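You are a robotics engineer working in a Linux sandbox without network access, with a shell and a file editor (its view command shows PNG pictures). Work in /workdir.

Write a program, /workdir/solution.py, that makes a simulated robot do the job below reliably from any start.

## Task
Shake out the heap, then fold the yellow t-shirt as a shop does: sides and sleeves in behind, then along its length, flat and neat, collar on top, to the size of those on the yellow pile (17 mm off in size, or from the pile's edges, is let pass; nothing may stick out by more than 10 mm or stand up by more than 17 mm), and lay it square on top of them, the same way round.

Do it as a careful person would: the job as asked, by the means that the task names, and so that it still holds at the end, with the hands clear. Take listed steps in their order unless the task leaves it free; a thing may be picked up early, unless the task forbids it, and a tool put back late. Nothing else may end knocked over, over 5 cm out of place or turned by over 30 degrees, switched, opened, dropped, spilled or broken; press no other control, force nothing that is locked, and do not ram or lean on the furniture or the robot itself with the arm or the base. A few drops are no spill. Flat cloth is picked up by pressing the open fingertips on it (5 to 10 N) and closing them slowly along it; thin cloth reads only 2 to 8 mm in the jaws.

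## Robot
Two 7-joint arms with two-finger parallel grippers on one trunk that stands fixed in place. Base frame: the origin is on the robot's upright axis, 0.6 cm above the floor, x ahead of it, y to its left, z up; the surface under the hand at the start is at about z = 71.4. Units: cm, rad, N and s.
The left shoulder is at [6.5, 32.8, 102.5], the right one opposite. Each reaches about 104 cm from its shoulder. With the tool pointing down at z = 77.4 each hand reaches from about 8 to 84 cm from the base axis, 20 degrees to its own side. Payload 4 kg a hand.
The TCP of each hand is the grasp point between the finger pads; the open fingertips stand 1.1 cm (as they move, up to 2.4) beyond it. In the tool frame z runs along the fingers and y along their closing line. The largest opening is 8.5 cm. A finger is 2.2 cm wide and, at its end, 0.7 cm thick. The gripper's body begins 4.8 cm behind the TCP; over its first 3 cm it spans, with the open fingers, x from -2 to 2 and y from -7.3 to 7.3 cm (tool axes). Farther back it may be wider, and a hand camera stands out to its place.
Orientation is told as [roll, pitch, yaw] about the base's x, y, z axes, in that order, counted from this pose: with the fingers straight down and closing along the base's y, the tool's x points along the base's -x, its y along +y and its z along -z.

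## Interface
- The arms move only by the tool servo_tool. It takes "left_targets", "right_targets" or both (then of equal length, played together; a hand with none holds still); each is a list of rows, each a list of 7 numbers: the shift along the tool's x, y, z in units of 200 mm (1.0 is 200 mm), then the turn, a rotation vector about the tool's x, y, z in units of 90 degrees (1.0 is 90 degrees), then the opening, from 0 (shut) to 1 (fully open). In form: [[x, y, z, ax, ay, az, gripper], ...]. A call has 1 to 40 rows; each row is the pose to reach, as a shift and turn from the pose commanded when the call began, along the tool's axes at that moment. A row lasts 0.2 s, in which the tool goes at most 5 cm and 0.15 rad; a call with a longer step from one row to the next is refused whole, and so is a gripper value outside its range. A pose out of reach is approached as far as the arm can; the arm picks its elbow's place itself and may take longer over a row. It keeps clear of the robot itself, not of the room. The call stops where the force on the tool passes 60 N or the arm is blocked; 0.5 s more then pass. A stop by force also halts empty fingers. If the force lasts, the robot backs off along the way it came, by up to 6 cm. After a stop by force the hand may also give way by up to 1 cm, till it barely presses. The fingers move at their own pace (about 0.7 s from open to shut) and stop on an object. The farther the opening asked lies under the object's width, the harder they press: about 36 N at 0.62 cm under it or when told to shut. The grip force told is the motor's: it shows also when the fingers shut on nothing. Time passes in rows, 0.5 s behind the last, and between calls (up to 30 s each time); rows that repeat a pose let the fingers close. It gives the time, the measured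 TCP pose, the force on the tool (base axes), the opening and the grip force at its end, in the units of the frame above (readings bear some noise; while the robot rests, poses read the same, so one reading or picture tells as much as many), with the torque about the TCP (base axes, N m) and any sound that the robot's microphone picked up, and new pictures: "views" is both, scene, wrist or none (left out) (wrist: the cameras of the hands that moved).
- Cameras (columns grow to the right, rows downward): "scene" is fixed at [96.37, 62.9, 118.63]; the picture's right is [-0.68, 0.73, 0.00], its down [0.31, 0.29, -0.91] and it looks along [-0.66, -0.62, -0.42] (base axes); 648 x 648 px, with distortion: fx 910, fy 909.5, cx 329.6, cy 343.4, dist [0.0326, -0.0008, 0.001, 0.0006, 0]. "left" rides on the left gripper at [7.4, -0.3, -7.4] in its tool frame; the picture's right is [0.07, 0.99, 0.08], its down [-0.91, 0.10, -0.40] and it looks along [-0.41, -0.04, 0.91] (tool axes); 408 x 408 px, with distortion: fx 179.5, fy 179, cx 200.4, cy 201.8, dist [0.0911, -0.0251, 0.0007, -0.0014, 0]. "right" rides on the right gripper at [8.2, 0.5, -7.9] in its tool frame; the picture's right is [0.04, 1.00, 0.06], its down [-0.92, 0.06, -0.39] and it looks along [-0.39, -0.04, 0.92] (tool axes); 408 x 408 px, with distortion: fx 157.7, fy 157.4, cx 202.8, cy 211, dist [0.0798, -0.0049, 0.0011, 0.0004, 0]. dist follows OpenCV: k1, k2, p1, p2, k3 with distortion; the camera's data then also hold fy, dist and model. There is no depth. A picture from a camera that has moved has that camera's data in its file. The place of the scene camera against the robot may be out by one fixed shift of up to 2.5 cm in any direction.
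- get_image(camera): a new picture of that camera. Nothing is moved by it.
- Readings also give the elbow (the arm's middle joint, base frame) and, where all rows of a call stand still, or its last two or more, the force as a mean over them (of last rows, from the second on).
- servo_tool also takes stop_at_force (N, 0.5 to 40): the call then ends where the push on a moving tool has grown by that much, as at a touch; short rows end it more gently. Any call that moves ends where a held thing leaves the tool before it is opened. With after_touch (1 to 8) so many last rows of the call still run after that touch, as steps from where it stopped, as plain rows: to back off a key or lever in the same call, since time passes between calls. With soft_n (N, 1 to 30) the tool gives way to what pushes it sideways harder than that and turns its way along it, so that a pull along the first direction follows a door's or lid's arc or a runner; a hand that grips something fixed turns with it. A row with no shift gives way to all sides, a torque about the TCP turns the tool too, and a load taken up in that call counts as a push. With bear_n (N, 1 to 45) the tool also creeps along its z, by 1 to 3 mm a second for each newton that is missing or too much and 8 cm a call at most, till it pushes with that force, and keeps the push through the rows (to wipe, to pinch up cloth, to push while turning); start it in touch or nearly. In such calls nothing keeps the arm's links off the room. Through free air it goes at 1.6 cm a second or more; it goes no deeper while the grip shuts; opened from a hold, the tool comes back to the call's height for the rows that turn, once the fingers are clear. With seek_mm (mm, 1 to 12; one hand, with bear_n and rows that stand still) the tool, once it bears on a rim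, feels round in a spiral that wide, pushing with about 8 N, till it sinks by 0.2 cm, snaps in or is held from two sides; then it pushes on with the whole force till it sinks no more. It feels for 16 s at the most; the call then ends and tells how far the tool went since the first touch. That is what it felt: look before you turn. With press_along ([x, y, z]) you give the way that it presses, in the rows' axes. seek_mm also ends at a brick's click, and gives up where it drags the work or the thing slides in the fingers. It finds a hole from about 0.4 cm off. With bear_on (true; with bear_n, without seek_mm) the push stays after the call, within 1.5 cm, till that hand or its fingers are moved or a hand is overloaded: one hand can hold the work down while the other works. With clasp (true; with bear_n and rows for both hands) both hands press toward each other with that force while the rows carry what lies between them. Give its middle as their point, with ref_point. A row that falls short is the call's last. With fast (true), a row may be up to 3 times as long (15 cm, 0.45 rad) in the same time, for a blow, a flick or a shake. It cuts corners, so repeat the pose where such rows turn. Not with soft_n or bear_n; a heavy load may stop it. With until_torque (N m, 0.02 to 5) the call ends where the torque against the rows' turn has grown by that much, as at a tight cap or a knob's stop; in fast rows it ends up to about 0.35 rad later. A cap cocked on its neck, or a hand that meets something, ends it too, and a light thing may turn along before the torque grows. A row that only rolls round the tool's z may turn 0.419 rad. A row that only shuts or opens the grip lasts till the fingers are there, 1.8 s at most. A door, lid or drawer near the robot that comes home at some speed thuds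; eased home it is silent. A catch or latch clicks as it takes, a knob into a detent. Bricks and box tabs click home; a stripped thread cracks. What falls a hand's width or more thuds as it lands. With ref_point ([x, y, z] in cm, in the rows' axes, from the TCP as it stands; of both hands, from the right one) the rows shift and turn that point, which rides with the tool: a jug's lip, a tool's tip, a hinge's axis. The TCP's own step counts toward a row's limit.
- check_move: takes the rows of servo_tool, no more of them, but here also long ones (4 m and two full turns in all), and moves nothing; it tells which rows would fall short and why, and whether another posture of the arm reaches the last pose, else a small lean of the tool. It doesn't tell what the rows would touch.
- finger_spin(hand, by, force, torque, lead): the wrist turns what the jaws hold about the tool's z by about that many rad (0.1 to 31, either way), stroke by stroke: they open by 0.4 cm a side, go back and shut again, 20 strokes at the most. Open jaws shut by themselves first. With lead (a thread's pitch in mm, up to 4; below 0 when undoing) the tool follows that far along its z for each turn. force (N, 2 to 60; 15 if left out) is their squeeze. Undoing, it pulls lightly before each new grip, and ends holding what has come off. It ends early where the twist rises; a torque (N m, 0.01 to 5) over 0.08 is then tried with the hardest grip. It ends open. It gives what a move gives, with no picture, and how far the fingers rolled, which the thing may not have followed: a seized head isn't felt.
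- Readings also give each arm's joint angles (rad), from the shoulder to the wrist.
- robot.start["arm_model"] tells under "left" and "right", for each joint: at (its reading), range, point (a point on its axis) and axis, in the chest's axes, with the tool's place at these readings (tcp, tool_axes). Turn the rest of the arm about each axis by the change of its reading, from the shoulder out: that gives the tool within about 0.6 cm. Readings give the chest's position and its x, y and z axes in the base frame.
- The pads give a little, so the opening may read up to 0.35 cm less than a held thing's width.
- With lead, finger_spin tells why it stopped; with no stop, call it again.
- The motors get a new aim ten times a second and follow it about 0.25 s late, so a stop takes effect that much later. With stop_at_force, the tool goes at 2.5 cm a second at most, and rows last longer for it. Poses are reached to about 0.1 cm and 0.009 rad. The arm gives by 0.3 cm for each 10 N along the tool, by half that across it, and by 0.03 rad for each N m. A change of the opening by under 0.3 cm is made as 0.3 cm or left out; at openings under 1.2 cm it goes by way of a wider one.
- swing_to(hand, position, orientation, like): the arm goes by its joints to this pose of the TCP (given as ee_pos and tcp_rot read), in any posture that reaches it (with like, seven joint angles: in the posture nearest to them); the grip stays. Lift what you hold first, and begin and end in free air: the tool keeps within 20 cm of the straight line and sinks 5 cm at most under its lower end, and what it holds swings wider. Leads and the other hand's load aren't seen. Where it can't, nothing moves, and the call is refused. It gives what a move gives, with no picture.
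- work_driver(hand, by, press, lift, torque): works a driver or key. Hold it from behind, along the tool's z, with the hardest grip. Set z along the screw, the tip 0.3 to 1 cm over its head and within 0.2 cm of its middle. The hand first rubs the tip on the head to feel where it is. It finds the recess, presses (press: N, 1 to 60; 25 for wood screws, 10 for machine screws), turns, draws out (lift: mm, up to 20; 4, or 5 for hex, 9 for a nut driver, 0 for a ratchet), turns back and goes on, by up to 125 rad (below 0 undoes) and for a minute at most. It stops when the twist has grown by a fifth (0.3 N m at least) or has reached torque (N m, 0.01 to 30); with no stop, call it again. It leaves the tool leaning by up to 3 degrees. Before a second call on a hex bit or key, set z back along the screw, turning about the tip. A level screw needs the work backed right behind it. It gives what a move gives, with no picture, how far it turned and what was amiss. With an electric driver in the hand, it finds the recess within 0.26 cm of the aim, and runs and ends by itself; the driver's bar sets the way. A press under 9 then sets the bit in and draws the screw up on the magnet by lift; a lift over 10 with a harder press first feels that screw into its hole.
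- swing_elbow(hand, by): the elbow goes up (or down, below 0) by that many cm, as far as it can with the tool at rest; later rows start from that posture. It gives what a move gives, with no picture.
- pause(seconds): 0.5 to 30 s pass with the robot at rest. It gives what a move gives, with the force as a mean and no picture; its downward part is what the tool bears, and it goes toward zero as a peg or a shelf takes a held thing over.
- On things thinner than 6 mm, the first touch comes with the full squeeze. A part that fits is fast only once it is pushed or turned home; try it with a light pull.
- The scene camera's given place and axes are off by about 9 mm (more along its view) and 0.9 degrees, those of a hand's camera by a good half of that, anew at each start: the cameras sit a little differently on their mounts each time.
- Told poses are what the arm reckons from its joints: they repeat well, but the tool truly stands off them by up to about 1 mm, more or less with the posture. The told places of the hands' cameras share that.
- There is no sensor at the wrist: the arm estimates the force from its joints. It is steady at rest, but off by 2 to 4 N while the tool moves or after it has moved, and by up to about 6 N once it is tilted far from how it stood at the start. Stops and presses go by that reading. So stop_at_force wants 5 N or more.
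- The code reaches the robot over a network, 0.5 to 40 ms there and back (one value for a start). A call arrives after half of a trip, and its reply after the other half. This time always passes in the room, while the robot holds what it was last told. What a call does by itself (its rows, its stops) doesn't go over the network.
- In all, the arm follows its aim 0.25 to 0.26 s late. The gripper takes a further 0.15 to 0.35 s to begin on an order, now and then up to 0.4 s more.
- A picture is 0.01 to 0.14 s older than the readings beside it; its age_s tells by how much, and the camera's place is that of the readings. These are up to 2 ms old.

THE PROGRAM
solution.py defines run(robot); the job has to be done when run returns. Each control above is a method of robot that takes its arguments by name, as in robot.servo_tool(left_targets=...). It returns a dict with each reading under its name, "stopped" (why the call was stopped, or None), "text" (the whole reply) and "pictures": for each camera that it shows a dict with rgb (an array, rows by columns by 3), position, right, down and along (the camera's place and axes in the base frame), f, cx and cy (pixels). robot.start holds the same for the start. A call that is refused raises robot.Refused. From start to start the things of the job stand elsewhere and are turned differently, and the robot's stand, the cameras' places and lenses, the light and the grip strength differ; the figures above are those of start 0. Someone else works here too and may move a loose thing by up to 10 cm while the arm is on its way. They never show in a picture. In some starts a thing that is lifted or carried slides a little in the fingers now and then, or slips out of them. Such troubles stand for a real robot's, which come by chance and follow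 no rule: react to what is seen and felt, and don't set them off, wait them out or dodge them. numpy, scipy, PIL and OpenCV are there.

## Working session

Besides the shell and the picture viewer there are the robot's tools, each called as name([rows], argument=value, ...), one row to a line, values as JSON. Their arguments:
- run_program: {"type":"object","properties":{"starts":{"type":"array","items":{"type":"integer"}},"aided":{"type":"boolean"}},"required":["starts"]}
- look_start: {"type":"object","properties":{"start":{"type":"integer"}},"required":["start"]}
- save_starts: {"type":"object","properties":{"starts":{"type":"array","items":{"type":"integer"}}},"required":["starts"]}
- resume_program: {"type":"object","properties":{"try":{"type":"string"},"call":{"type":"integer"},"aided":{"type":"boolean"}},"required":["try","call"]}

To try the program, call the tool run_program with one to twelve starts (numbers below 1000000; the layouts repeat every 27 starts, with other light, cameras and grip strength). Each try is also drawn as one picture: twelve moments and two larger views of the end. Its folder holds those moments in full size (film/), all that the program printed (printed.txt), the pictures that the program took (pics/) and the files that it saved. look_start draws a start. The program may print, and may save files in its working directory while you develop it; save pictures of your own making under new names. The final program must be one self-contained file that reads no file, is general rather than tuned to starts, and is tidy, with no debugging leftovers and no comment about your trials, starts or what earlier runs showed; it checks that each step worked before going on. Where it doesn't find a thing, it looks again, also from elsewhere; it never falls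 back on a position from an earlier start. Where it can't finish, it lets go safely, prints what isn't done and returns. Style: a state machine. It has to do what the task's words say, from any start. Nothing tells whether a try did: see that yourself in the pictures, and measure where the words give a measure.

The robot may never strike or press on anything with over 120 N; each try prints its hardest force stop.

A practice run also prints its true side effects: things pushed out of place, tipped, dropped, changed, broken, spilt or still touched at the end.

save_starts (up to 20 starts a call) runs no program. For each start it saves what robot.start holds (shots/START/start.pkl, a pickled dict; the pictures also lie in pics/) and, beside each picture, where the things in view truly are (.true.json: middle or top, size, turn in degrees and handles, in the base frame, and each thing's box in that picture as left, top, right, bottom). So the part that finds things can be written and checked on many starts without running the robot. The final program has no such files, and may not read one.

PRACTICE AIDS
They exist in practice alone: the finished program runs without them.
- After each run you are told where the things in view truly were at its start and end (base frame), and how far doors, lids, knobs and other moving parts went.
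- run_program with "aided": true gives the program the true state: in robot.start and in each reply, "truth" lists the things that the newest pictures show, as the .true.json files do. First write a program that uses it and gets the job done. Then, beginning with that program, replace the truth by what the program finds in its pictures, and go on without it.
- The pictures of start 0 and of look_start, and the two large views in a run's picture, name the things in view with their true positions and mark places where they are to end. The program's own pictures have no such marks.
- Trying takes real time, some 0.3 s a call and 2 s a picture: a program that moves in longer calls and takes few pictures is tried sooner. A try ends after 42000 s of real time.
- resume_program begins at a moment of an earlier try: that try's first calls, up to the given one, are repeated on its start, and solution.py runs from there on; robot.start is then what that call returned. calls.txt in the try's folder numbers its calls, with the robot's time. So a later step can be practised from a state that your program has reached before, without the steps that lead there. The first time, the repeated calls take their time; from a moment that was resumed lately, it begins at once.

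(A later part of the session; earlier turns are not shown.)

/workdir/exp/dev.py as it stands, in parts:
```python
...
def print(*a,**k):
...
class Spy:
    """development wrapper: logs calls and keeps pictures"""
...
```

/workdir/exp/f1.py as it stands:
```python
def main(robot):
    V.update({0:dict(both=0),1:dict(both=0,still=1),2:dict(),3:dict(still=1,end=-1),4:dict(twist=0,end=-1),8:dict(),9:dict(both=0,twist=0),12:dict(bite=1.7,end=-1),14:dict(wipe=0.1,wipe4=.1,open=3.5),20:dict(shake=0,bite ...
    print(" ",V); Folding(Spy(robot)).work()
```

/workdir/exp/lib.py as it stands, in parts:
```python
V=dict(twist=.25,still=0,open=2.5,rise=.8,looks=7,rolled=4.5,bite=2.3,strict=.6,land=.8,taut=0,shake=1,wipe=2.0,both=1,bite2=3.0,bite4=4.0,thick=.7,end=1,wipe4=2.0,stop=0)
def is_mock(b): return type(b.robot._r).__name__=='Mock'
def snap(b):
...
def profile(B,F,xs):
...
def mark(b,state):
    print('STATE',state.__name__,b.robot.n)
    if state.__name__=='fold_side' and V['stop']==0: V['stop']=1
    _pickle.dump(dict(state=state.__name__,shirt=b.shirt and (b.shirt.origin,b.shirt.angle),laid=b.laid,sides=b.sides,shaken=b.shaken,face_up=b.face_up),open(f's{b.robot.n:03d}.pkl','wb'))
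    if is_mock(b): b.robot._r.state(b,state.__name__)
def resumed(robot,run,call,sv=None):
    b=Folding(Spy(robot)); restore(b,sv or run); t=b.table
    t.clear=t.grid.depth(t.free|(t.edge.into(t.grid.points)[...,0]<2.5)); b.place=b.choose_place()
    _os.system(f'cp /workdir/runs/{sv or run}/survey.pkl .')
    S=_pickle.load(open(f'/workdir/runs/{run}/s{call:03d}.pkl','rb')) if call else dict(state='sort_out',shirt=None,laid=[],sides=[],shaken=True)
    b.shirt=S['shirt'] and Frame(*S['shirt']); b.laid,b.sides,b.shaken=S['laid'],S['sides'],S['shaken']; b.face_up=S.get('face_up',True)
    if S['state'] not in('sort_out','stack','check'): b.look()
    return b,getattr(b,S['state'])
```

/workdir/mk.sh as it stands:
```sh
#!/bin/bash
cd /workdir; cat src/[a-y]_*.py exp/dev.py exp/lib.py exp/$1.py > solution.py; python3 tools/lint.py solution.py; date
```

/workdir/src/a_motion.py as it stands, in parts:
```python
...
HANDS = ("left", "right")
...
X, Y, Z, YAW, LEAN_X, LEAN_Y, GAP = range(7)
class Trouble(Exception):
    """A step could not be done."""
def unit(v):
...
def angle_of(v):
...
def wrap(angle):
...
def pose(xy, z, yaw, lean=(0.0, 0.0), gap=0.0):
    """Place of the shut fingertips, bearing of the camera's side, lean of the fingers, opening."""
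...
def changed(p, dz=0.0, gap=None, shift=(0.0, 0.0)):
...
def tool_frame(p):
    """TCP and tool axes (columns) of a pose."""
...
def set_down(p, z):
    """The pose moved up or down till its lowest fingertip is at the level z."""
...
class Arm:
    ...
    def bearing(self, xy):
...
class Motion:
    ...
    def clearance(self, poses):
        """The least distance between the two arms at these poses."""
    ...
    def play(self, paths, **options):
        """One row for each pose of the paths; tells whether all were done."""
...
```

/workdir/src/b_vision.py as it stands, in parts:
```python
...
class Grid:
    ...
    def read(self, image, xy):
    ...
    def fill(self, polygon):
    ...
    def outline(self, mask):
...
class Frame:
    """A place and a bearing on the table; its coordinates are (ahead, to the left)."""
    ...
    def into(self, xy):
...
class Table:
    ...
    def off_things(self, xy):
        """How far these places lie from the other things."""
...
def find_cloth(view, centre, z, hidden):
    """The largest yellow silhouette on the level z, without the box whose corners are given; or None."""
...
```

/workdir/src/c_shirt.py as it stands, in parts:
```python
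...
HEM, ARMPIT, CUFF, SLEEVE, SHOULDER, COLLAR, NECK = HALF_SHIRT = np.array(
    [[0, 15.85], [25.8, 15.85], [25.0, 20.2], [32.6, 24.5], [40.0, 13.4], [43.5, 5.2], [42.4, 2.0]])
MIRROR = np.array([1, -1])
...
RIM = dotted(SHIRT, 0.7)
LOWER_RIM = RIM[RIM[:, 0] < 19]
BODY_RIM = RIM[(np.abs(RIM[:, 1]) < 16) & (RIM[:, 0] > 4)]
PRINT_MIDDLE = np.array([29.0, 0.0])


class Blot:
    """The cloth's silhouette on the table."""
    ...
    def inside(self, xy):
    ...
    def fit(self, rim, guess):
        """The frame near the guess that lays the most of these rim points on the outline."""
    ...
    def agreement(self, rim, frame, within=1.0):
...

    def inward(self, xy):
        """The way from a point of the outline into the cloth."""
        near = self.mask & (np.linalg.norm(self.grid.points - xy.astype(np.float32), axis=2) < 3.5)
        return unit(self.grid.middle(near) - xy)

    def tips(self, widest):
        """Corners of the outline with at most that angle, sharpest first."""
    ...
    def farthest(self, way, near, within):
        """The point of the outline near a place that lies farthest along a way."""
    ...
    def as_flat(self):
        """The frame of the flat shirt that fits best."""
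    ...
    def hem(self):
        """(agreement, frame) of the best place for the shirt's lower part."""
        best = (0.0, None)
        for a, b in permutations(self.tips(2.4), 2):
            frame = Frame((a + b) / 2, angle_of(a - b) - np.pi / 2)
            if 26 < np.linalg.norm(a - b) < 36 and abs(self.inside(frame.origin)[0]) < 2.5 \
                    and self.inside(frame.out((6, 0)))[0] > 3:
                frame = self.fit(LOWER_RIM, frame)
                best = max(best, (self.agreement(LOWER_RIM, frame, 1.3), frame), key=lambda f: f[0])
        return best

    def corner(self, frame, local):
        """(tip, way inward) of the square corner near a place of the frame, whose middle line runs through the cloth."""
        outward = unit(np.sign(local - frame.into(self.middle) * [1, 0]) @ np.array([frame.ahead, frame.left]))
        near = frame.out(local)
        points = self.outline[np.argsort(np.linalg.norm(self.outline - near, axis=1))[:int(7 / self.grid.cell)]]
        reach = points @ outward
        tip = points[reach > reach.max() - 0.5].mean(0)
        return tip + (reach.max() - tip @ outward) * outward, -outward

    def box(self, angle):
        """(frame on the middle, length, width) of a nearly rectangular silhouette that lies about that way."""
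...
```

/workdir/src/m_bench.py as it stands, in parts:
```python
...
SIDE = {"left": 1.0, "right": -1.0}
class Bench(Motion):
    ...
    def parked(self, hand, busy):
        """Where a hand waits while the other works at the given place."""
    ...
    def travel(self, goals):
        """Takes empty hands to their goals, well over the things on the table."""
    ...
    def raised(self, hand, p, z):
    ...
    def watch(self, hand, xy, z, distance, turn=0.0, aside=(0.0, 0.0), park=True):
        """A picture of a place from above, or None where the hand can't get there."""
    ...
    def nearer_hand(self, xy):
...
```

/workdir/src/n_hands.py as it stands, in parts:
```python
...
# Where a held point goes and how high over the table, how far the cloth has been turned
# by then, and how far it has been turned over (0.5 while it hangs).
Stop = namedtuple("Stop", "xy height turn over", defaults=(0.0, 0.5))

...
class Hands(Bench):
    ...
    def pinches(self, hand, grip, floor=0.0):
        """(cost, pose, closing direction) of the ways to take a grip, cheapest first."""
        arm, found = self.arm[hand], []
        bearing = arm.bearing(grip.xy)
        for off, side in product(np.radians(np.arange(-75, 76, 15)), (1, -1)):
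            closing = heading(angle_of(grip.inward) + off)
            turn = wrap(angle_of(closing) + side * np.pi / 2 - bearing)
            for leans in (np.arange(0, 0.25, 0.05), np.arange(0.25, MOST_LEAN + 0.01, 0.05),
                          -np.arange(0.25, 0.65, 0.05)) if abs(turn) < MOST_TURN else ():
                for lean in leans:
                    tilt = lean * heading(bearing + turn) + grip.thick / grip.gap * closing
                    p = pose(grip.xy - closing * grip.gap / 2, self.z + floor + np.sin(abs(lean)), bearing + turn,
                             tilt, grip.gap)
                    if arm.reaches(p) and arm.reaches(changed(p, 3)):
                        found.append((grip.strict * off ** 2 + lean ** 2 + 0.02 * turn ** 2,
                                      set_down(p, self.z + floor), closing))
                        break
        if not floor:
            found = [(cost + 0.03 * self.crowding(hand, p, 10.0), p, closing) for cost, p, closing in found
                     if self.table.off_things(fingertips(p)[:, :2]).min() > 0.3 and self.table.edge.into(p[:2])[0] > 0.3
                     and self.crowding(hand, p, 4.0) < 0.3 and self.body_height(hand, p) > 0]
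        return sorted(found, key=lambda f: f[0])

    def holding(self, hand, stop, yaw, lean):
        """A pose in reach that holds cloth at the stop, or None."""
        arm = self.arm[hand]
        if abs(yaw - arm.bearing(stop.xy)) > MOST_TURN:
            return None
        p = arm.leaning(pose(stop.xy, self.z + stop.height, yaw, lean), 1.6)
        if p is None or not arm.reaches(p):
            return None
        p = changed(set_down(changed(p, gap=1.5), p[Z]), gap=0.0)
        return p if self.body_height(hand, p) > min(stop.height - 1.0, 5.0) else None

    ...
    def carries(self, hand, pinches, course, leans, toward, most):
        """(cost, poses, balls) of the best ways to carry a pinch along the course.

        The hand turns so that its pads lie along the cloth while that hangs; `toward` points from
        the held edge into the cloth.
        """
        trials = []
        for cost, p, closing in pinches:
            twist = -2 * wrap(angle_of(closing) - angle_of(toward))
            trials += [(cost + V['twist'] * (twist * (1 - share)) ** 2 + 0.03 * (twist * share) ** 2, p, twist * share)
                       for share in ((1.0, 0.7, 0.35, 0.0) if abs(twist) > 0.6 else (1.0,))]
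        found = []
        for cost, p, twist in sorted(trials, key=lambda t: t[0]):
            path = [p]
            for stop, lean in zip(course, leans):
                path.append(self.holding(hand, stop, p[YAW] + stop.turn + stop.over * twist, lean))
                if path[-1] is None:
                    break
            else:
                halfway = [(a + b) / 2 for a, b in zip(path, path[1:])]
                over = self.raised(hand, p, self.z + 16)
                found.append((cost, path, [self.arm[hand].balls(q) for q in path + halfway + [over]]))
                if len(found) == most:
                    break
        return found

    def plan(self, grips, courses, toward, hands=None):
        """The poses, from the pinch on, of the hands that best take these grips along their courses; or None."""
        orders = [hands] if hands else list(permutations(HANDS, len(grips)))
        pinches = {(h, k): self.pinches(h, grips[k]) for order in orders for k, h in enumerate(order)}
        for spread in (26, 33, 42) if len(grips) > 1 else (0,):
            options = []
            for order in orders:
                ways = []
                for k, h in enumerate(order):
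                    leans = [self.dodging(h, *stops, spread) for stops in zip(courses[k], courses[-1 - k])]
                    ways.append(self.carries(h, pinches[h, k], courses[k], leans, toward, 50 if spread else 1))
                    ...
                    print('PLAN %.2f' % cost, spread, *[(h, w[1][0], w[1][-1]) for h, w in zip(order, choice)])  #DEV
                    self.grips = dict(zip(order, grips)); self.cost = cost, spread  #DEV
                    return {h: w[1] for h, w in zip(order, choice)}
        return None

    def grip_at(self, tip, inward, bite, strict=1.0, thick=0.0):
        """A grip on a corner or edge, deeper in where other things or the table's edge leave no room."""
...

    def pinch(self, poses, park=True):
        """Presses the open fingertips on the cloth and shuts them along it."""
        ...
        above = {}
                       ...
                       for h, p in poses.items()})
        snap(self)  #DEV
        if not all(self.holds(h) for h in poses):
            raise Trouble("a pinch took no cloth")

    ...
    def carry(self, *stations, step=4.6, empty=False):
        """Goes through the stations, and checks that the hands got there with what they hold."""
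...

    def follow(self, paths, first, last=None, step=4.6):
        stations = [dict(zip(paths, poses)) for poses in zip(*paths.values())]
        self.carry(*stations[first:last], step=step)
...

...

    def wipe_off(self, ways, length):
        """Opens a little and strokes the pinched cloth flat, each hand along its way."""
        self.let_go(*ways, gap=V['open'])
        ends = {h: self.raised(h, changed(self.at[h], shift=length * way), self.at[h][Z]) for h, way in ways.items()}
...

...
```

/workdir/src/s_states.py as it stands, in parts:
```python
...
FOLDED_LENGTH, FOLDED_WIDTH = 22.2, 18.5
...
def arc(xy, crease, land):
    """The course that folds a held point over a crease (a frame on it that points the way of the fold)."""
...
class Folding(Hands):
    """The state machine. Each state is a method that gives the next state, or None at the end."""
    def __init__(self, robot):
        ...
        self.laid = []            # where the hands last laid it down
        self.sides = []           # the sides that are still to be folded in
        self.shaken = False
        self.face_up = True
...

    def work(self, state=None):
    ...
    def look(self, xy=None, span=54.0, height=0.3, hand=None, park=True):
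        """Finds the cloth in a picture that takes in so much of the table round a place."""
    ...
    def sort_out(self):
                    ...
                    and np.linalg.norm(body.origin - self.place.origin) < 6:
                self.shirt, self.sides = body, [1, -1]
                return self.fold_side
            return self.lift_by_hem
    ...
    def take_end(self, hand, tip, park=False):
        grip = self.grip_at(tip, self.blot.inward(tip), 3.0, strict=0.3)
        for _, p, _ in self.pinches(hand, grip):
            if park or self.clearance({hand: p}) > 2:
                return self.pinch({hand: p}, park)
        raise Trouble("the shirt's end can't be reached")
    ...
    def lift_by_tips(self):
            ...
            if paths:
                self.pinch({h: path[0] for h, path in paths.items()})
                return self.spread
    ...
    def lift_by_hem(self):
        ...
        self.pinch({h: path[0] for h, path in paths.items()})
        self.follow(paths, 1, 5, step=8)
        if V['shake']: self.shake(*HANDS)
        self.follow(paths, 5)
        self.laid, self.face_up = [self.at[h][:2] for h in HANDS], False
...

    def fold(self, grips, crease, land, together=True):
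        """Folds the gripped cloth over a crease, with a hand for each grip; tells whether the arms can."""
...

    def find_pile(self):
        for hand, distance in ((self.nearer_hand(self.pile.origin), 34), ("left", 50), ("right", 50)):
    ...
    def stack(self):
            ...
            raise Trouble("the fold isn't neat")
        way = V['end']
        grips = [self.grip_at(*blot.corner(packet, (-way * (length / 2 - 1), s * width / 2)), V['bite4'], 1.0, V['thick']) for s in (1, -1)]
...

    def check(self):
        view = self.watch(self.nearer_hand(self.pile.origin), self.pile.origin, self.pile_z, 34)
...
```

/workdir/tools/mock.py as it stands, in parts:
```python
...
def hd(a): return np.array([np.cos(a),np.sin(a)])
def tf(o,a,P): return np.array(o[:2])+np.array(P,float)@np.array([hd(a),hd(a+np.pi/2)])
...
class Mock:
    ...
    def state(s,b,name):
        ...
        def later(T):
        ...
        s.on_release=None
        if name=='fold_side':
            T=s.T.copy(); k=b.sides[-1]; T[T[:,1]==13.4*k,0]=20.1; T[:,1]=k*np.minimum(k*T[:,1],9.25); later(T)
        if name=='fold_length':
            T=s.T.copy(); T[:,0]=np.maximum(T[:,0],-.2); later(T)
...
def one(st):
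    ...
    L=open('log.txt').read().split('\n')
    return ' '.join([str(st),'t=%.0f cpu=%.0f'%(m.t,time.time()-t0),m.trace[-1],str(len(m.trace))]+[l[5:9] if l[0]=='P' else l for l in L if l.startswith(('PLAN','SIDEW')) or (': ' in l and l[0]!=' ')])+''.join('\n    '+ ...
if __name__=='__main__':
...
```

View /workdir/view/a.png

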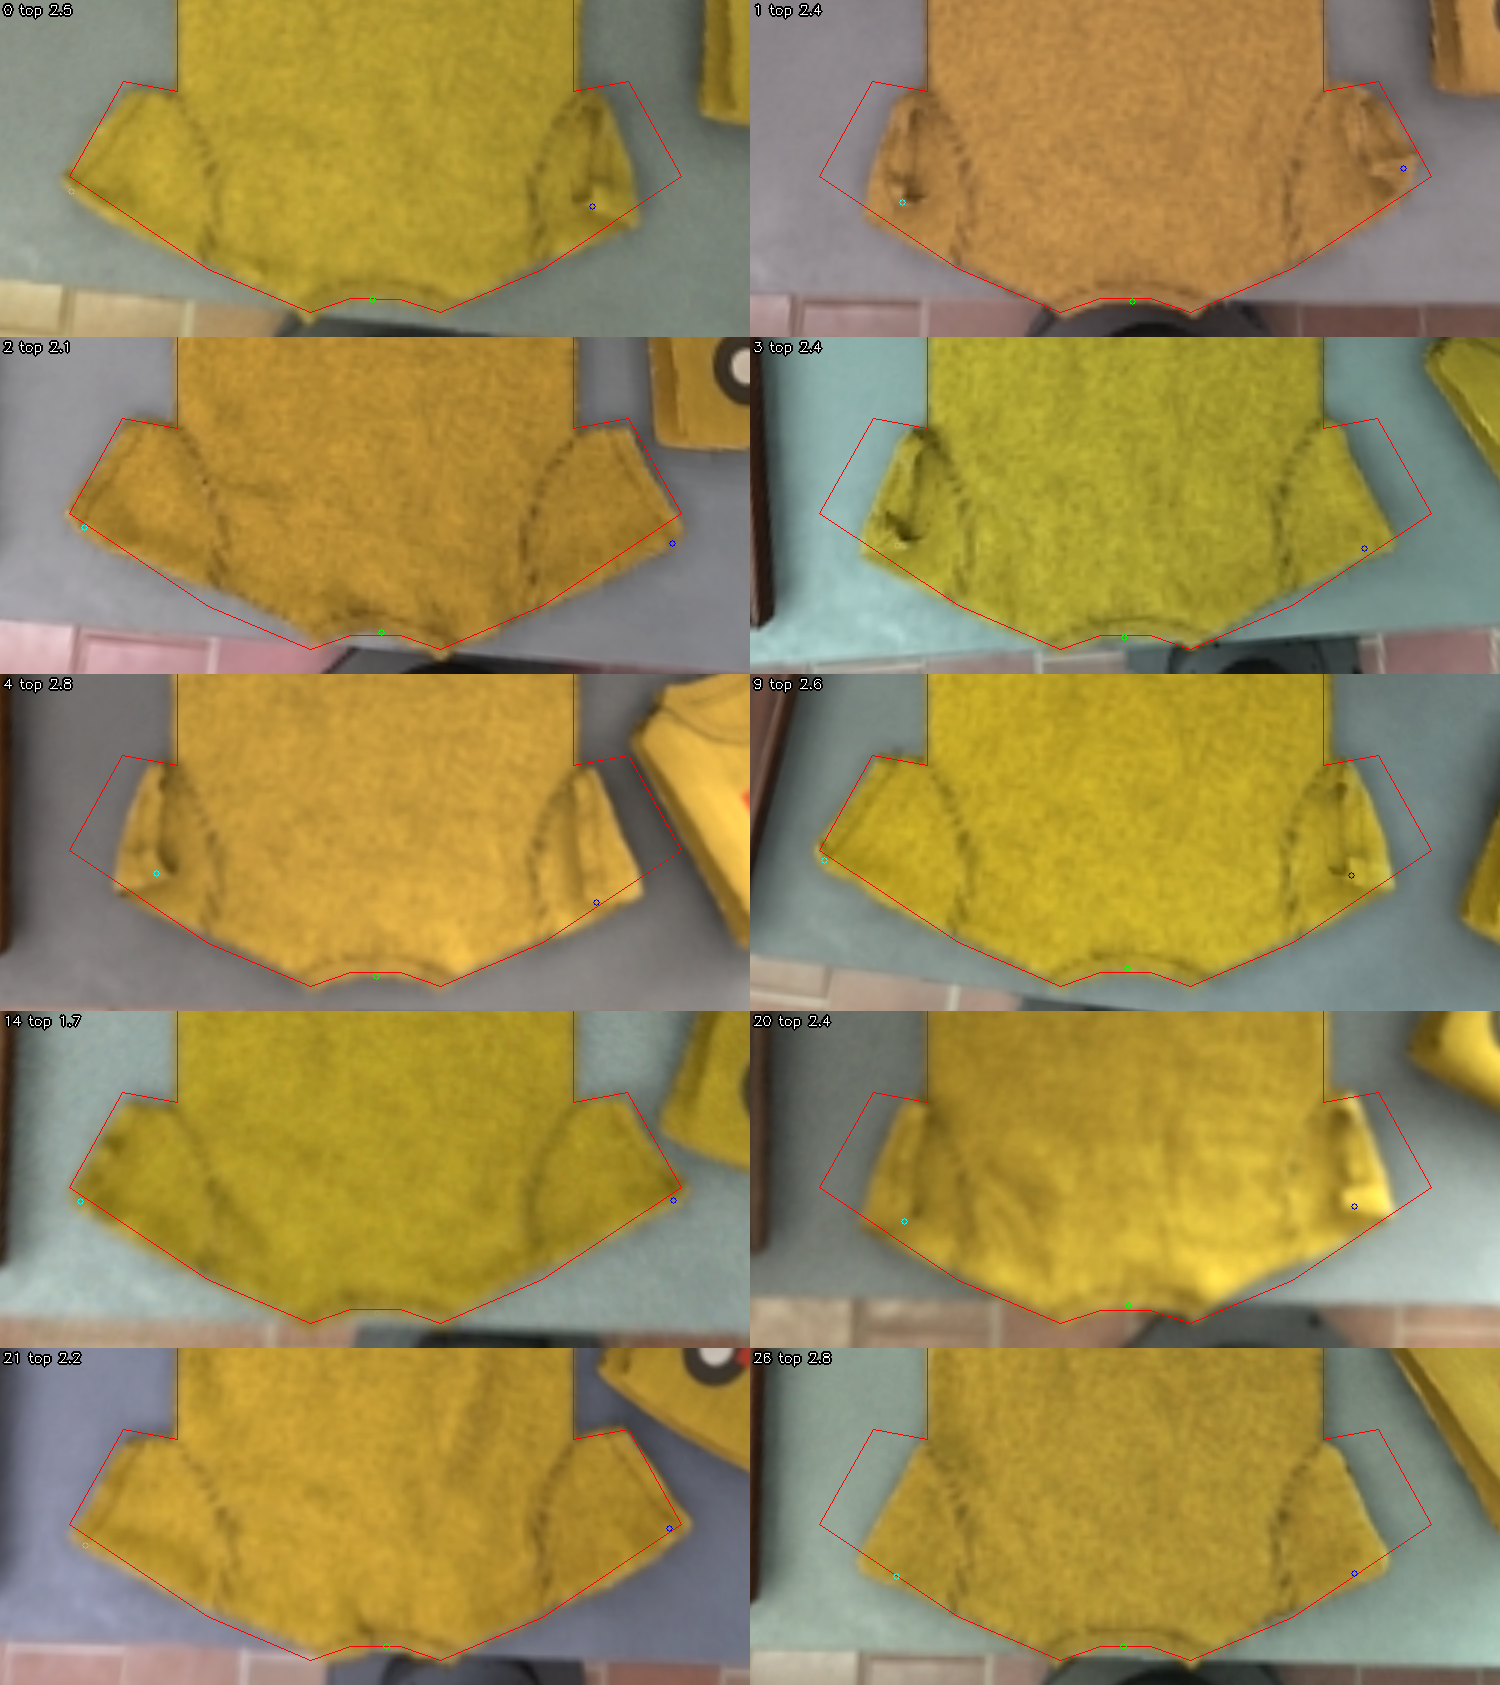

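```bash
cd /workdir && mkdir -p old/v13 && cp src/* exp/lib.py tools/mock.py old/v13/ && python3 - <<'E'
import re
def sub(f,a,b):
    s=open(f).read(); assert s.count(a)==1,(f,a,s.count(a)); open(f,'w').write(s.replace(a,b))
def between(f,a,b,new):
    s=open(f).read(); i=s.index(a); j=s.index(b,i); open(f,'w').write(s[:i]+new+s[j:])
open('tools/ed.py','w').write('''def sub(f,a,b):
    s=open(f).read(); assert s.count(a)==1,(f,a,s.count(a)); open(f,'w').write(s.replace(a,b))
def between(f,a,b,new):
    s=open(f).read(); i=s.index(a); j=s.index(b,i) if b else len(s); open(f,'w').write(s[:i]+new+s[j:])
A,B,C,M,N,S=['/workdir/src/'+n+'.py' for n in 'a_motion b_vision c_shirt m_bench n_hands s_states'.split()]
''')
N='src/n_hands.py'; S='src/s_states.py'; C='src/c_shirt.py'
sub(N,'''# by then, and how far it has been turned over (0.5 while it hangs).
Stop = namedtuple("Stop", "xy height turn over", defaults=(0.0, 0.5))''','''# by then, how far it has been turned over (0.5 while it hangs), and how the fingers lean.
Stop = namedtuple("Stop", "xy height turn over lean", defaults=(0.0, 0.5, (0.0, 0.0)))''')
sub(N,'''"""(cost, pose, closing direction) of the ways to take a grip, cheapest first."""''','''"""(cost, open pose, shut pose) of the ways to take a grip, cheapest first."""''')
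sub(N,'''                        found.append((grip.strict * off ** 2 + lean ** 2 + 0.02 * turn ** 2,
                                      set_down(p, self.z + floor), closing))''','''                        p = set_down(p, self.z + floor)
                        found.append((grip.strict * off ** 2 + lean ** 2 + 0.02 * turn ** 2,
                                      p, changed(p, gap=0.0, shift=closing * grip.gap / 2)))''')
sub(N,'''p, closing) for cost, p, closing in found''','''p, shut) for cost, p, shut in found''')
sub(N,'''yaw, lean), 1.6)
        if p is None or not arm''','''yaw, lean + stop.lean), 1.6)
        if p is None or not arm''')
between(N,'''        trials = []
''','''            for stop, lean in zip(course''','''        trials = []
        for cost, p, shut in pinches:
            twist = -2 * wrap(angle_of(shut - p) - angle_of(toward))
            trials += [(cost + 0.25 * (twist * (1 - share)) ** 2 + 0.03 * (twist * share) ** 2, p, shut, twist * share)
                       for share in ((1.0, 0.7, 0.35, 0.0) if abs(twist) > 0.6 else (1.0,))]
        found = []
        for cost, p, shut, twist in sorted(trials, key=lambda t: t[0]):
            path = [p, shut]
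''')
sub(N,'(26, 33, 42)','(20, 27, 34, 42)')
sub(N,'self.grips = dict(zip(order, grips)); ','')
between(N,'''    def pinch(self, poses''','''        snap(self)''','''    def pinch(self, paths, park=True):
        """Presses the open fingertips on the cloth, and shuts the outer finger along it against the inner one."""
        idle = {h: self.parked(h, self.centre) for h in HANDS if park and h not in paths}
        self.travel({**idle, **{h: path[0] for h, path in paths.items()}})
        above, shutting = {}, {}
        for h, (p, *_) in paths.items():
            along = tool_frame(p)[1][:, 2]
            above[h] = changed(p, 0.2 - 0.6 * along[2], shift=-0.6 * along[:2])
        self.carry({h: changed(p, 3.0) for h, p in above.items()}, {"step": 1.1, **above}, empty=True)
        self.play({h: [p] * 5 for h, p in above.items()}, bear_n=8)
        for h, (p, shut, *_) in paths.items():
            sink = np.clip(self.at[h][Z] - p[Z] - 0.15, 0, 0.2)
            shutting[h] = [changed(self.at[h], -sink, gap * p[GAP], moved * (shut - p)[:2])
                           for gap, moved in ((0.8, 0.0), (0.6, 0.25), (0.45, 0.55), (0.33, 0.8), (0.0, 0.8))]
        self.play(shutting)
''')
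sub(N,'for h in poses):\n            raise Trouble("a pinch','for h in paths):\n            raise Trouble("a pinch')
sub(N,'''    def follow(self, paths, first, last=None, step=4.6):
        stations = [dict(zip(paths, poses)) for poses in zip(*paths.values())]''','''    def follow(self, paths, first=0, last=None, step=4.6):
        """Carries the pinched cloth through these stops of its course."""
        stations = [dict(zip(paths, poses)) for poses in zip(*paths.values())][2:]''')
sub(N,'''    def wipe_off(self, ways, length):''','''    def wipe_off(self, ways, length, gap=2.5):''')
sub(N,"gap=V['open']","gap=gap")
sub(S,'''        for _, p, _ in self.pinches(hand, grip):
            if park or self.clearance({hand: p}) > 2:
                return self.pinch({hand: p}, park)''','''        for _, p, shut in self.pinches(hand, grip):
            if park or self.clearance({hand: p}) > 2:
                return self.pinch({hand: [p, shut]}, park)''')
s=open(S).read().replace('self.pinch({h: path[0] for h, path in paths.items()})','self.pinch(paths)'); open(S,'w').write(s)
sub(S,'''self.follow(paths, 1, 5, step=8)''','''self.follow(paths, 0, 4, step=8)''')
sub(S,'''self.follow(paths, 5)''','''self.follow(paths, 4)''')
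sub(S,'''                self.shirt, self.sides = body, [1, -1]
                return self.fold_side''','''                self.shirt = body
                return self.smooth_sleeves''')
sub(S,'''        self.sides = []           # the sides that are still to be folded in
''','')
between(S,'    def fold(self, grips','    def find_pile','''    def smooth_sleeves(self):
        """Strokes the sleeves outward where a cuff is turned back."""
        for height in V['rake']:
            out = [self.blot.cover(self.shirt.out(CUFF_BAND * m)) for m in (1, MIRROR)]
            print('CUFFS', np.array(out))  #DEV
            if min(out) > 0.7:
                break
            stations = [{}, {}, {}, {"step": 1.2}, {}]
            for h in HANDS:
                line = self.shirt.out(np.linspace(*SLEEVE_AXIS, 20) * [1, -SIDE[h]])
                end = line[max(8, np.count_nonzero(self.table.off_things(line) > 2.4) - 1)]
                yaw = self.arm[h].bearing(end) + wrap(angle_of(end - line[0]) - self.arm[h].bearing(end))
                for station, xy, over in zip(stations, [line[0]] * 3 + [end] * 2, (4, 1.2, 0, 0, 4)):
                    p = self.raised(h, pose(xy, 0, yaw, gap=3.5), self.z + 5)
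                    station[h] = set_down(p, self.z + height + over)
            self.travel(stations[0])
            self.carry(*stations, empty=True)
            self.shirt = self.look().fit(BODY_RIM, self.shirt)
        return self.fold_first_side

    def fold(self, grips, courses, way):
        """Folds the gripped cloth over, with a hand for each grip; tells whether the arms can."""
        paths = self.plan(grips, courses, way)
        if paths:
            self.pinch(paths)
            if len(courses[0]) > 6: self.follow(paths, 0, -5, step=2.0)  #DEV
            self.follow(paths, -5 if len(courses[0]) > 6 else 0, -3, step=3.0)
            self.follow(paths, -3, step=3.0)
            self.wipe_off({h: 2 * (g.inward @ way) * way - g.inward for h, g in zip(paths, grips)}, V['wipe'])
        return bool(paths)

    def fold_side(self, side, line, slide=0.0):
        """Draws the shirt so far toward one side, and folds that side in along a line of the shirt's frame."""
        shirt, blot, flip = self.shirt, self.blot, np.array([1, side])
        outward = side * shirt.left
        low, high = shirt.out(line) + (slide + V['curl']) * outward
        crease = Frame(low, angle_of(high - low) - side * np.pi / 2)
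        cuff = blot.farthest(outward, shirt.out(SLEEVE * flip), 7)
        grips = [self.grip_at(*blot.corner(shirt, HEM * flip), V['bite'], strict=V['strict']),
                 self.grip_at(cuff, blot.inward(cuff), V['bite1'], strict=0.5)]
        courses = [arc(g.xy + slide * outward, crease, land) for g, land in zip(grips, (1.1, 1.3))]
        if slide:
            for grip, course, height in zip(grips, courses, (2.2, 6.0)):
                sag = 0.09 * height ** 1.5
                course[:1] = [Stop(grip.xy + (way - sag) * outward, height, over=0.1) for way in (0, slide)]
        return self.fold(grips, courses, crease.ahead)

    def fold_first_side(self):
        """Folds in the side that is toward the pile, having drawn the shirt to where both hands reach well."""
        shirt = self.shirt

        def reach(slide):
            return max(np.linalg.norm(shirt.out((0, slide - 8 * SIDE[h])) - self.arm[h].shoulder[:2]) for h in HANDS)

        flank = np.linspace(HEM, (40, HEM[1]), 20)
        slides = [s for s in range(3, 14) if self.table.off_things(shirt.out(flank + (0, s))).min() > V['spare']]
        for slide in sorted([0] + slides, key=reach)[::2] + [0]:
            self.slid = slide  #DEV
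            if self.fold_side(1, CREASE, slide):
                break
        else:
            raise Trouble("the first side is out of reach")
        rim = RIM[(RIM[:, 1] < 7) & (RIM[:, 1] > -16)]
        guess = Frame(shirt.out((0, slide)), shirt.angle)
        self.shirt = self.look(guess.out((21, 0)), height=0.5).fit(rim, guess)
        print('SIDE slide', slide, 'moved', shirt.into(self.shirt.out((20, 0))) - (20, 0), np.degrees(self.shirt.angle - shirt.angle), self.blot.agreement(rim, self.shirt), profile(self.blot, self.shirt, (2, 10, 20, 30, 38)))  #DEV
        if self.blot.agreement(rim, self.shirt) < 0.7 or np.abs(self.blot.flank(self.shirt, CREASE) - CREASE).max() > 2.5:
            raise Trouble("the first side doesn't lie neatly")
        return self.fold_second_side

    def fold_second_side(self):
        """Folds in the other side, at the pile's width from the first crease."""
        if not self.fold_side(-1, self.blot.flank(self.shirt, CREASE) - CREASE * [0, 2]):
            raise Trouble("the second side is out of reach")
        self.look(self.shirt.out((21, 0)), height=0.9)
        print('SIDE', profile(self.blot, self.shirt, (2, 10, 20, 30, 38)))  #DEV
        return self.fold_length

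    def fold_length(self):
        """Folds the hem onto the shoulders."""
        strip, length, width = self.blot.box(self.shirt.angle)
        print('STRIP', length, width)  #DEV
        if abs(width - FOLDED_WIDTH) > 5 or length < 38:
            raise Trouble("the sides don't lie neatly")
        crease = Frame(strip.out((length / 2 - FOLDED_LENGTH - 0.8, 0)), strip.angle)
        grips = [self.grip_at(*self.blot.corner(strip, (-length / 2, s * width / 2)), V['bite2'], V['strict'], 0.35) for s in (1, -1)]
        if not self.fold(grips, [arc(g.xy, crease, V['land2']) for g in grips], crease.ahead):
            raise Trouble("the hem is out of reach")
        self.shirt = strip
        return self.stack

''')
between(S,"        way = V['end']",'    def check','''        if V['edge4']:
            grips = [self.grip_at(blot.farthest(packet.ahead, packet.out((length / 2, s * (width / 2 - V['edge4']))), 1.5),
                                  -packet.ahead, V['bite4'], 2.0, V['thick']) for s in (1, -1)]
        else:
            grips = [self.grip_at(*blot.corner(packet, (length / 2 - 1, s * width / 2)), V['bite4'], 1.0, V['thick']) for s in (1, -1)]
        turn, top = wrap(self.pile.angle - packet.angle), self.pile_z - self.z
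        for lean in (V['lean4'], V['lean4'] / 2, 0):
            courses = []
            for grip in grips:
                x, y = packet.into(grip.xy)
                courses.append([Stop(packet.out((x - back, y)), height, 0, over)
                                for back, height, over in ((3, 7, 0.2), (10, 16, 0.4), (17, 25, 0.5))]
                               + [Stop(self.pile.out((ahead, y)), top + height, turn, 0.5 + laid * (0.5 - lean / np.pi),
                                       laid * lean * self.pile.ahead)
                                  for ahead, height, laid in ((15, 23, 0), (15, 16.5, 0), (3, 12, 0.3), (-4, 6, 0.7),
                                                              (-x - V['more4'], V['land4'], 1.0))])
            paths = self.plan(grips, courses, -packet.ahead)
            if paths:
                break
        else:
            raise Trouble("the pile is out of reach")
        self.pinch(paths)
        self.follow(paths, 0, 3, step=3.0)
        self.follow(paths, 3, 6, step=3.5)
        self.follow(paths, 6, step=2.0)
        self.wipe_off({h: unit(-self.pile.ahead + (not V['edge4']) * s * self.pile.left) for h, s in zip(paths, (1, -1))}, V['wipe4'], V['open4'])
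        return self.check

''')
sub(S,"        snap(self)  #DEV\n        blot = find_cloth(view, self.pile.origin, self.pile_z + 1.0, None)","        snap(self); stereo(self)  #DEV\n        blot = find_cloth(view, self.pile.origin, self.pile_z + 1.8, None)")
sub(C,'''PRINT_MIDDLE = np.array([29.0, 0.0])''','''PRINT_MIDDLE = np.array([29.0, 0.0])
CUFF_BAND = np.array([CUFF, SLEEVE, SLEEVE + (1.5, -2.5), CUFF + (1.5, -2.0)])
SLEEVE_AXIS = np.array([[33.0, 13.0], [29.3, 23.3]])
CREASE = np.array([[0.0, 8.6], [40.0, 9.3]])        # narrower below, so that the hem stays hidden''')
sub(C,'''    def inward(self''','''    def cover(self, polygon):
        return float(self.mask[self.grid.fill(polygon)].mean())

    def flank(self, frame, line):
        """The ends of a line that runs along the frame, moved sideways onto the outline."""
        x, y = frame.into(self.outline).T
        on = (x > line[0, 0] + 3) & (x < line[1, 0] - 3) & (y * line[0, 1] > 0)
        return np.c_[line[:, 0], np.polyval(np.polyfit(x[on], y[on], 1), line[:, 0])]

    def inward(self''')
between(C,'''        best = (0.0, None)''','    def corner','''        frames = [self.as_flat()] if self.area > 1250 else []
        for a, b in permutations(self.tips(2.4), 2):
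            frame = Frame((a + b) / 2, angle_of(a - b) - np.pi / 2)
            if 26 < np.linalg.norm(a - b) < 36 and abs(self.inside(frame.origin)[0]) < 2.5 \\
                    and self.inside(frame.out((6, 0)))[0] > 3:
                frames.append(self.fit(LOWER_RIM, frame))
        return max([(0.0, None)] + [(self.agreement(LOWER_RIM, f, 1.3), f) for f in frames], key=lambda f: f[0])

''')
L='exp/lib.py'
between(L,'V=dict','def is_mock','''V=dict(rise=.8,looks=7,rolled=4.5,bite=2.3,bite1=3.0,strict=.6,land=.8,taut=0,shake=1,wipe=2.0,bite2=3.2,land2=1.9,bite4=3.3,thick=.8,wipe4=2.5,open4=2.5,edge4=3.2,lean4=.8,more4=0,land4=1.5,stop=0,rake=(.7,.5),curl=.8,spare=1.5)
def stereo(b,xy=None,z=None):
    if is_mock(b): return
    xy=b.pile.origin if xy is None else xy
    for a in((0,.28),(0,-.28)): b.watch(b.nearer_hand(xy),xy,b.pile_z+2 if z is None else z,30,0,a)
''')
sub(L,"state.__name__=='fold_side'","state.__name__=='fold_first_side'")
sub(L,"sides=b.sides,","")
sub(L,"b.laid,b.sides,b.shaken=S['laid'],S['sides'],S['shaken']","b.laid,b.shaken=S['laid'],S['shaken']; S['state']=S['state'].replace('fold_side','smooth_sleeves')")
sub(L,"b.look()","b.look(None if S['state'] not in('fold_second_side','fold_length') else b.shirt.out((21,0)),height=.9 if S['state']=='fold_length' else .4)")
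K='tools/mock.py'
between(K,"        if name=='fold_side':","        if name=='fold_length'",'''        if name.endswith('_side'):
            T=s.T.copy(); k=1 if 'first' in name else -1; T[T[:,1]==13.4*k,0]=20.1; T[:,1]=k*np.minimum(k*T[:,1],9.1); later(T)
            if k>0:
                p0=s.pose
                def rel(s,h): s.pose=(p0[0]+b.slid*hd(p0[1]+np.pi/2),p0[1]); s.cloth=[tf(*s.pose,s.T)]
                s.on_release=rel
''')
sub(K,"[l[5:9] if l[0]=='P' else l for l in L if l.startswith(('PLAN','SIDEW'))","[l[5:12] if l[0]=='P' else l[5:13] if l[:5]=='SIDE ' else l for l in L if l.startswith(('PLAN','SIDEW','SIDE sl'))")
open('exp/f2.py','w').write('''def main(robot):
    print(" ",V); Folding(Spy(robot)).work()
''')
E
./mk.sh f2; time OMP_NUM_THREADS=1 python3 tools/mock.py $(seq 0 26)
```

```text
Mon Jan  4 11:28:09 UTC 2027
0 t=243 cpu=9 check 17 0.39 20 1.29 20 1.14 20 SIDEWAYS -1.5 True 1.30 20 0.92 20 slide 0  1.69 20 1.38 20 2.49 20
1 t=244 cpu=9 check 17 0.39 20 0.78 20 1.22 20 SIDEWAYS -1.5 True 0.78 20 0.95 20 slide 5  2.08 20 1.41 20 5.42 20
    reach left t=237.5 [ 68.64 -11.13  80.64   1.23   0.68  -0.27   0.3 ] 55.3 [ 0.71  0.92  0.    1.45  1.26  0.23 -3.11]
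    reach left t=240.3 [ 63.47 -12.05  81.43   1.23   0.85  -0.23   2.5 ] 50.2 [ 0.87  0.9   0.    1.66  1.97  0.49 -3.92]
2 t=188 cpu=8 recover 15 0.38 20 0.45 20 1.56 20 SIDEWAYS -1.5 True 0.45 20 0.53 20 slide 0  fold_second_side: the second side is out of reach
3 t=246 cpu=9 check 17 0.39 20 0.80 20 1.12 20 SIDEWAYS -1.5 True 0.80 20 0.77 20 slide 4  2.37 20 1.30 20 1.92 20
4 t=190 cpu=8 recover 15 0.38 20 0.46 20 1.20 20 SIDEWAYS -1.5 True 0.52 20 0.58 20 slide 3  fold_second_side: the second side is out of reach
5 t=229 cpu=125 sort_out 29 1.35 20 SIDEWAYS 1.5 False 1.30 20 SIDEWAYS 1.7 False 1.28 20 SIDEWAYS 1.9 False 2.12 20 SIDEWAYS -1.5 False 2.25 20 SIDEWAYS -1.3 False 2.38 20 SIDEWAYS -1.7 False 1.36 20 SIDEWAYS 1.3 False 0.79 20 1.35 20 SIDEWAYS 1.5 False 1.30 20 SIDEWAYS 1.7 False 1.28 20 SIDEWAYS 1.9 False 2.12 20 SIDEWAYS -1.5 False 2.25 20 SIDEWAYS -1.3 False 2.38 20 SIDEWAYS -1.7 False 1.36 20 SIDEWAYS 1.3 False 0.79 20 1.35 20 SIDEWAYS 1.5 False 1.30 20 SIDEWAYS 1.7 False 1.28 20 SIDEWAYS 1.9 False 2.12 20 SIDEWAYS -1.5 False 2.25 20 SIDEWAYS -1.3 False 2.38 20 SIDEWAYS -1.7 False 1.36 20 SIDEWAYS 1.3 False 0.81 20 1.35 20 SIDEWAYS 1.5 False 1.30 20 SIDEWAYS 1.7 False 1.28 20 SIDEWAYS 1.9 False 2.12 20 SIDEWAYS -1.5 False 2.25 20 SIDEWAYS -1.3 False 2.38 20 SIDEWAYS -1.7 False 1.36 20 SIDEWAYS 1.3 False 0.79 20 1.35 20 SIDEWAYS 1.5 False 1.30 20 SIDEWAYS 1.7 False 1.28 20 SIDEWAYS 1.9 False 2.12 20 SIDEWAYS -1.5 False 2.25 20 SIDEWAYS -1.3 False 2.38 20 SIDEWAYS -1.7 False 1.36 20 SIDEWAYS 1.3 False 0.79 20 1.35 20 SIDEWAYS 1.5 False 1.30 20 SIDEWAYS 1.7 False 1.28 20 SIDEWAYS 1.9 False 2.12 20 SIDEWAYS -1.5 False 2.25 20 SIDEWAYS -1.3 False 2.38 20 SIDEWAYS -1.7 False 1.36 20 SIDEWAYS 1.3 False 0.81 20 sort_out: the shirt wouldn't come to lie neatly
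6 t=248 cpu=8 check 17 0.41 20 1.03 20 1.40 20 SIDEWAYS -1.5 True 1.03 20 0.79 20 slide 8  2.27 20 1.48 20 0.79 20
    reach left t=241.8 [ 63.72 -13.34  81.05   1.49   0.59  -0.35   0.3 ] 53.2 [ 0.73  0.86  0.    1.54  1.12  0.14 -3.29]
    reach left t=245.5 [57.37 -7.22 89.    1.36  0.7  -0.33  2.5 ] 44.1 [ 0.78  0.59  0.    1.88  1.87  0.25 -3.93]
7 t=244 cpu=8 check 17 0.40 20 1.02 20 1.21 20 SIDEWAYS -1.5 True 1.02 20 0.67 20 slide 6  2.07 20 1.31 20 5.18 20
8 t=193 cpu=8 recover 15 0.39 20 0.55 20 1.37 20 SIDEWAYS -1.5 True 0.54 20 0.64 20 slide 5  fold_second_side: the second side is out of reach
9 t=248 cpu=13 check 17 0.38 20 0.79 20 0.92 20 SIDEWAYS -1.5 True 0.79 20 0.96 20 slide 9  1.29 20 1.20 20 1.34 20
10 t=204 cpu=8 recover 15 0.40 20 0.70 20 1.19 20 SIDEWAYS -1.5 True 0.69 20 0.72 20 slide 0  fold_second_side: the second side is out of reach
11 t=246 cpu=9 check 17 0.38 20 0.75 20 0.87 20 SIDEWAYS -1.5 True 0.75 20 0.58 20 slide 5  1.51 20 1.05 20 0.56 20
    reach left t=239.8 [ 62.35 -16.4   82.09   1.51   0.6   -0.36   0.3 ] 54.1 [ 0.79  0.86  0.    1.51  1.05  0.18 -3.29]
    reach left t=243.3 [ 57.13 -16.1   88.37   1.51   0.78  -0.37   2.5 ] 48.0 [ 0.93  0.71  0.    1.74  1.86  0.38 -4.18]
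12 t=186 cpu=8 recover 15 0.40 20 0.46 20 1.80 20 SIDEWAYS -1.5 True 0.46 20 0.61 20 slide 0  fold_second_side: the second side is out of reach
13 t=188 cpu=8 recover 15 0.37 20 0.49 20 1.03 20 SIDEWAYS -1.5 True 0.54 20 0.68 20 slide 0  fold_second_side: the second side is out of reach
14 t=192 cpu=7 recover 15 0.39 20 0.54 20 1.38 20 SIDEWAYS -1.5 True 0.54 20 0.65 20 slide 6  fold_second_side: the second side is out of reach
15 t=186 cpu=8 recover 15 0.38 20 0.45 20 1.67 20 SIDEWAYS -1.5 True 0.45 20 0.46 20 slide 0  fold_second_side: the second side is out of reach
16 t=245 cpu=13 check 17 0.39 20 1.04 20 0.89 20 SIDEWAYS -1.5 True 1.04 20 1.07 20 slide 7  1.34 20 1.40 20 0.88 20
17 t=243 cpu=9 check 17 0.37 20 0.69 20 0.93 20 SIDEWAYS -1.5 True 0.69 20 0.64 20 slide 0  2.07 20 1.05 20 1.47 20
18 t=189 cpu=8 recover 15 0.38 20 0.45 20 1.45 20 SIDEWAYS -1.5 True 0.45 20 0.48 20 slide 6  fold_second_side: the second side is out of reach
19 t=250 cpu=12 check 17 0.39 20 1.06 20 1.23 20 SIDEWAYS -1.5 True 1.05 20 0.72 20 slide 8  2.07 20 1.36 20 0.51 20
20 t=192 cpu=8 recover 15 0.39 20 0.46 20 1.76 20 SIDEWAYS -1.5 True 0.46 20 0.46 20 slide 5  fold_second_side: the second side is out of reach
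21 t=192 cpu=8 recover 15 0.39 20 0.45 20 1.72 20 SIDEWAYS -1.5 True 0.45 20 0.53 20 slide 0  fold_second_side: the second side is out of reach
22 t=246 cpu=11 check 17 0.37 20 0.46 20 0.85 20 SIDEWAYS -1.5 True 0.52 20 0.57 20 slide 9  1.43 20 1.03 20 0.59 27
    reach right t=240.9 [ 50.09 -26.73  78.02  -1.46   0.98   0.66   2.5 ] 24.6 None
    reach right t=243.0 [ 48.85 -25.97  89.14  -1.2    1.13   0.6    3.42] 17.1 None
    reach right t=243.6 [ 49.21 -24.59  91.78  -0.8    0.82   0.44   4.81] 22.1 None
23 t=248 cpu=13 check 17 0.39 20 1.70 20 1.69 20 SIDEWAYS 1.5 True 1.70 20 0.82 20 slide 3  1.79 20 1.43 20 1.23 27
    reach left t=239.9 [ 48.64 -20.79  78.21  -2.13   0.3   -0.6    0.3 ] 48.6 [ 0.81  0.84  0.    1.72 -1.91  0.19  3.17]
    reach left t=242.9 [ 46.18 -20.38  80.21  -2.13   0.3   -0.6    2.5 ] 46.8 [ 0.85  0.77  0.    1.79 -1.98  0.17  3.21]
24 t=247 cpu=9 check 17 0.39 20 1.03 20 1.11 20 SIDEWAYS -1.5 True 1.03 20 0.56 20 slide 5  2.09 20 1.37 20 1.32 20
25 t=247 cpu=12 check 17 0.40 20 1.32 20 1.40 20 SIDEWAYS -1.5 True 1.44 20 0.50 20 slide 0  2.02 20 1.88 20 0.74 20
26 t=246 cpu=9 check 17 0.39 20 0.80 20 0.98 20 SIDEWAYS -1.5 True 0.79 20 0.85 20 slide 0  1.87 20 1.24 20 1.62 20
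real	3m4.184s
user	5m51.824s
sys	0m7.935s
```

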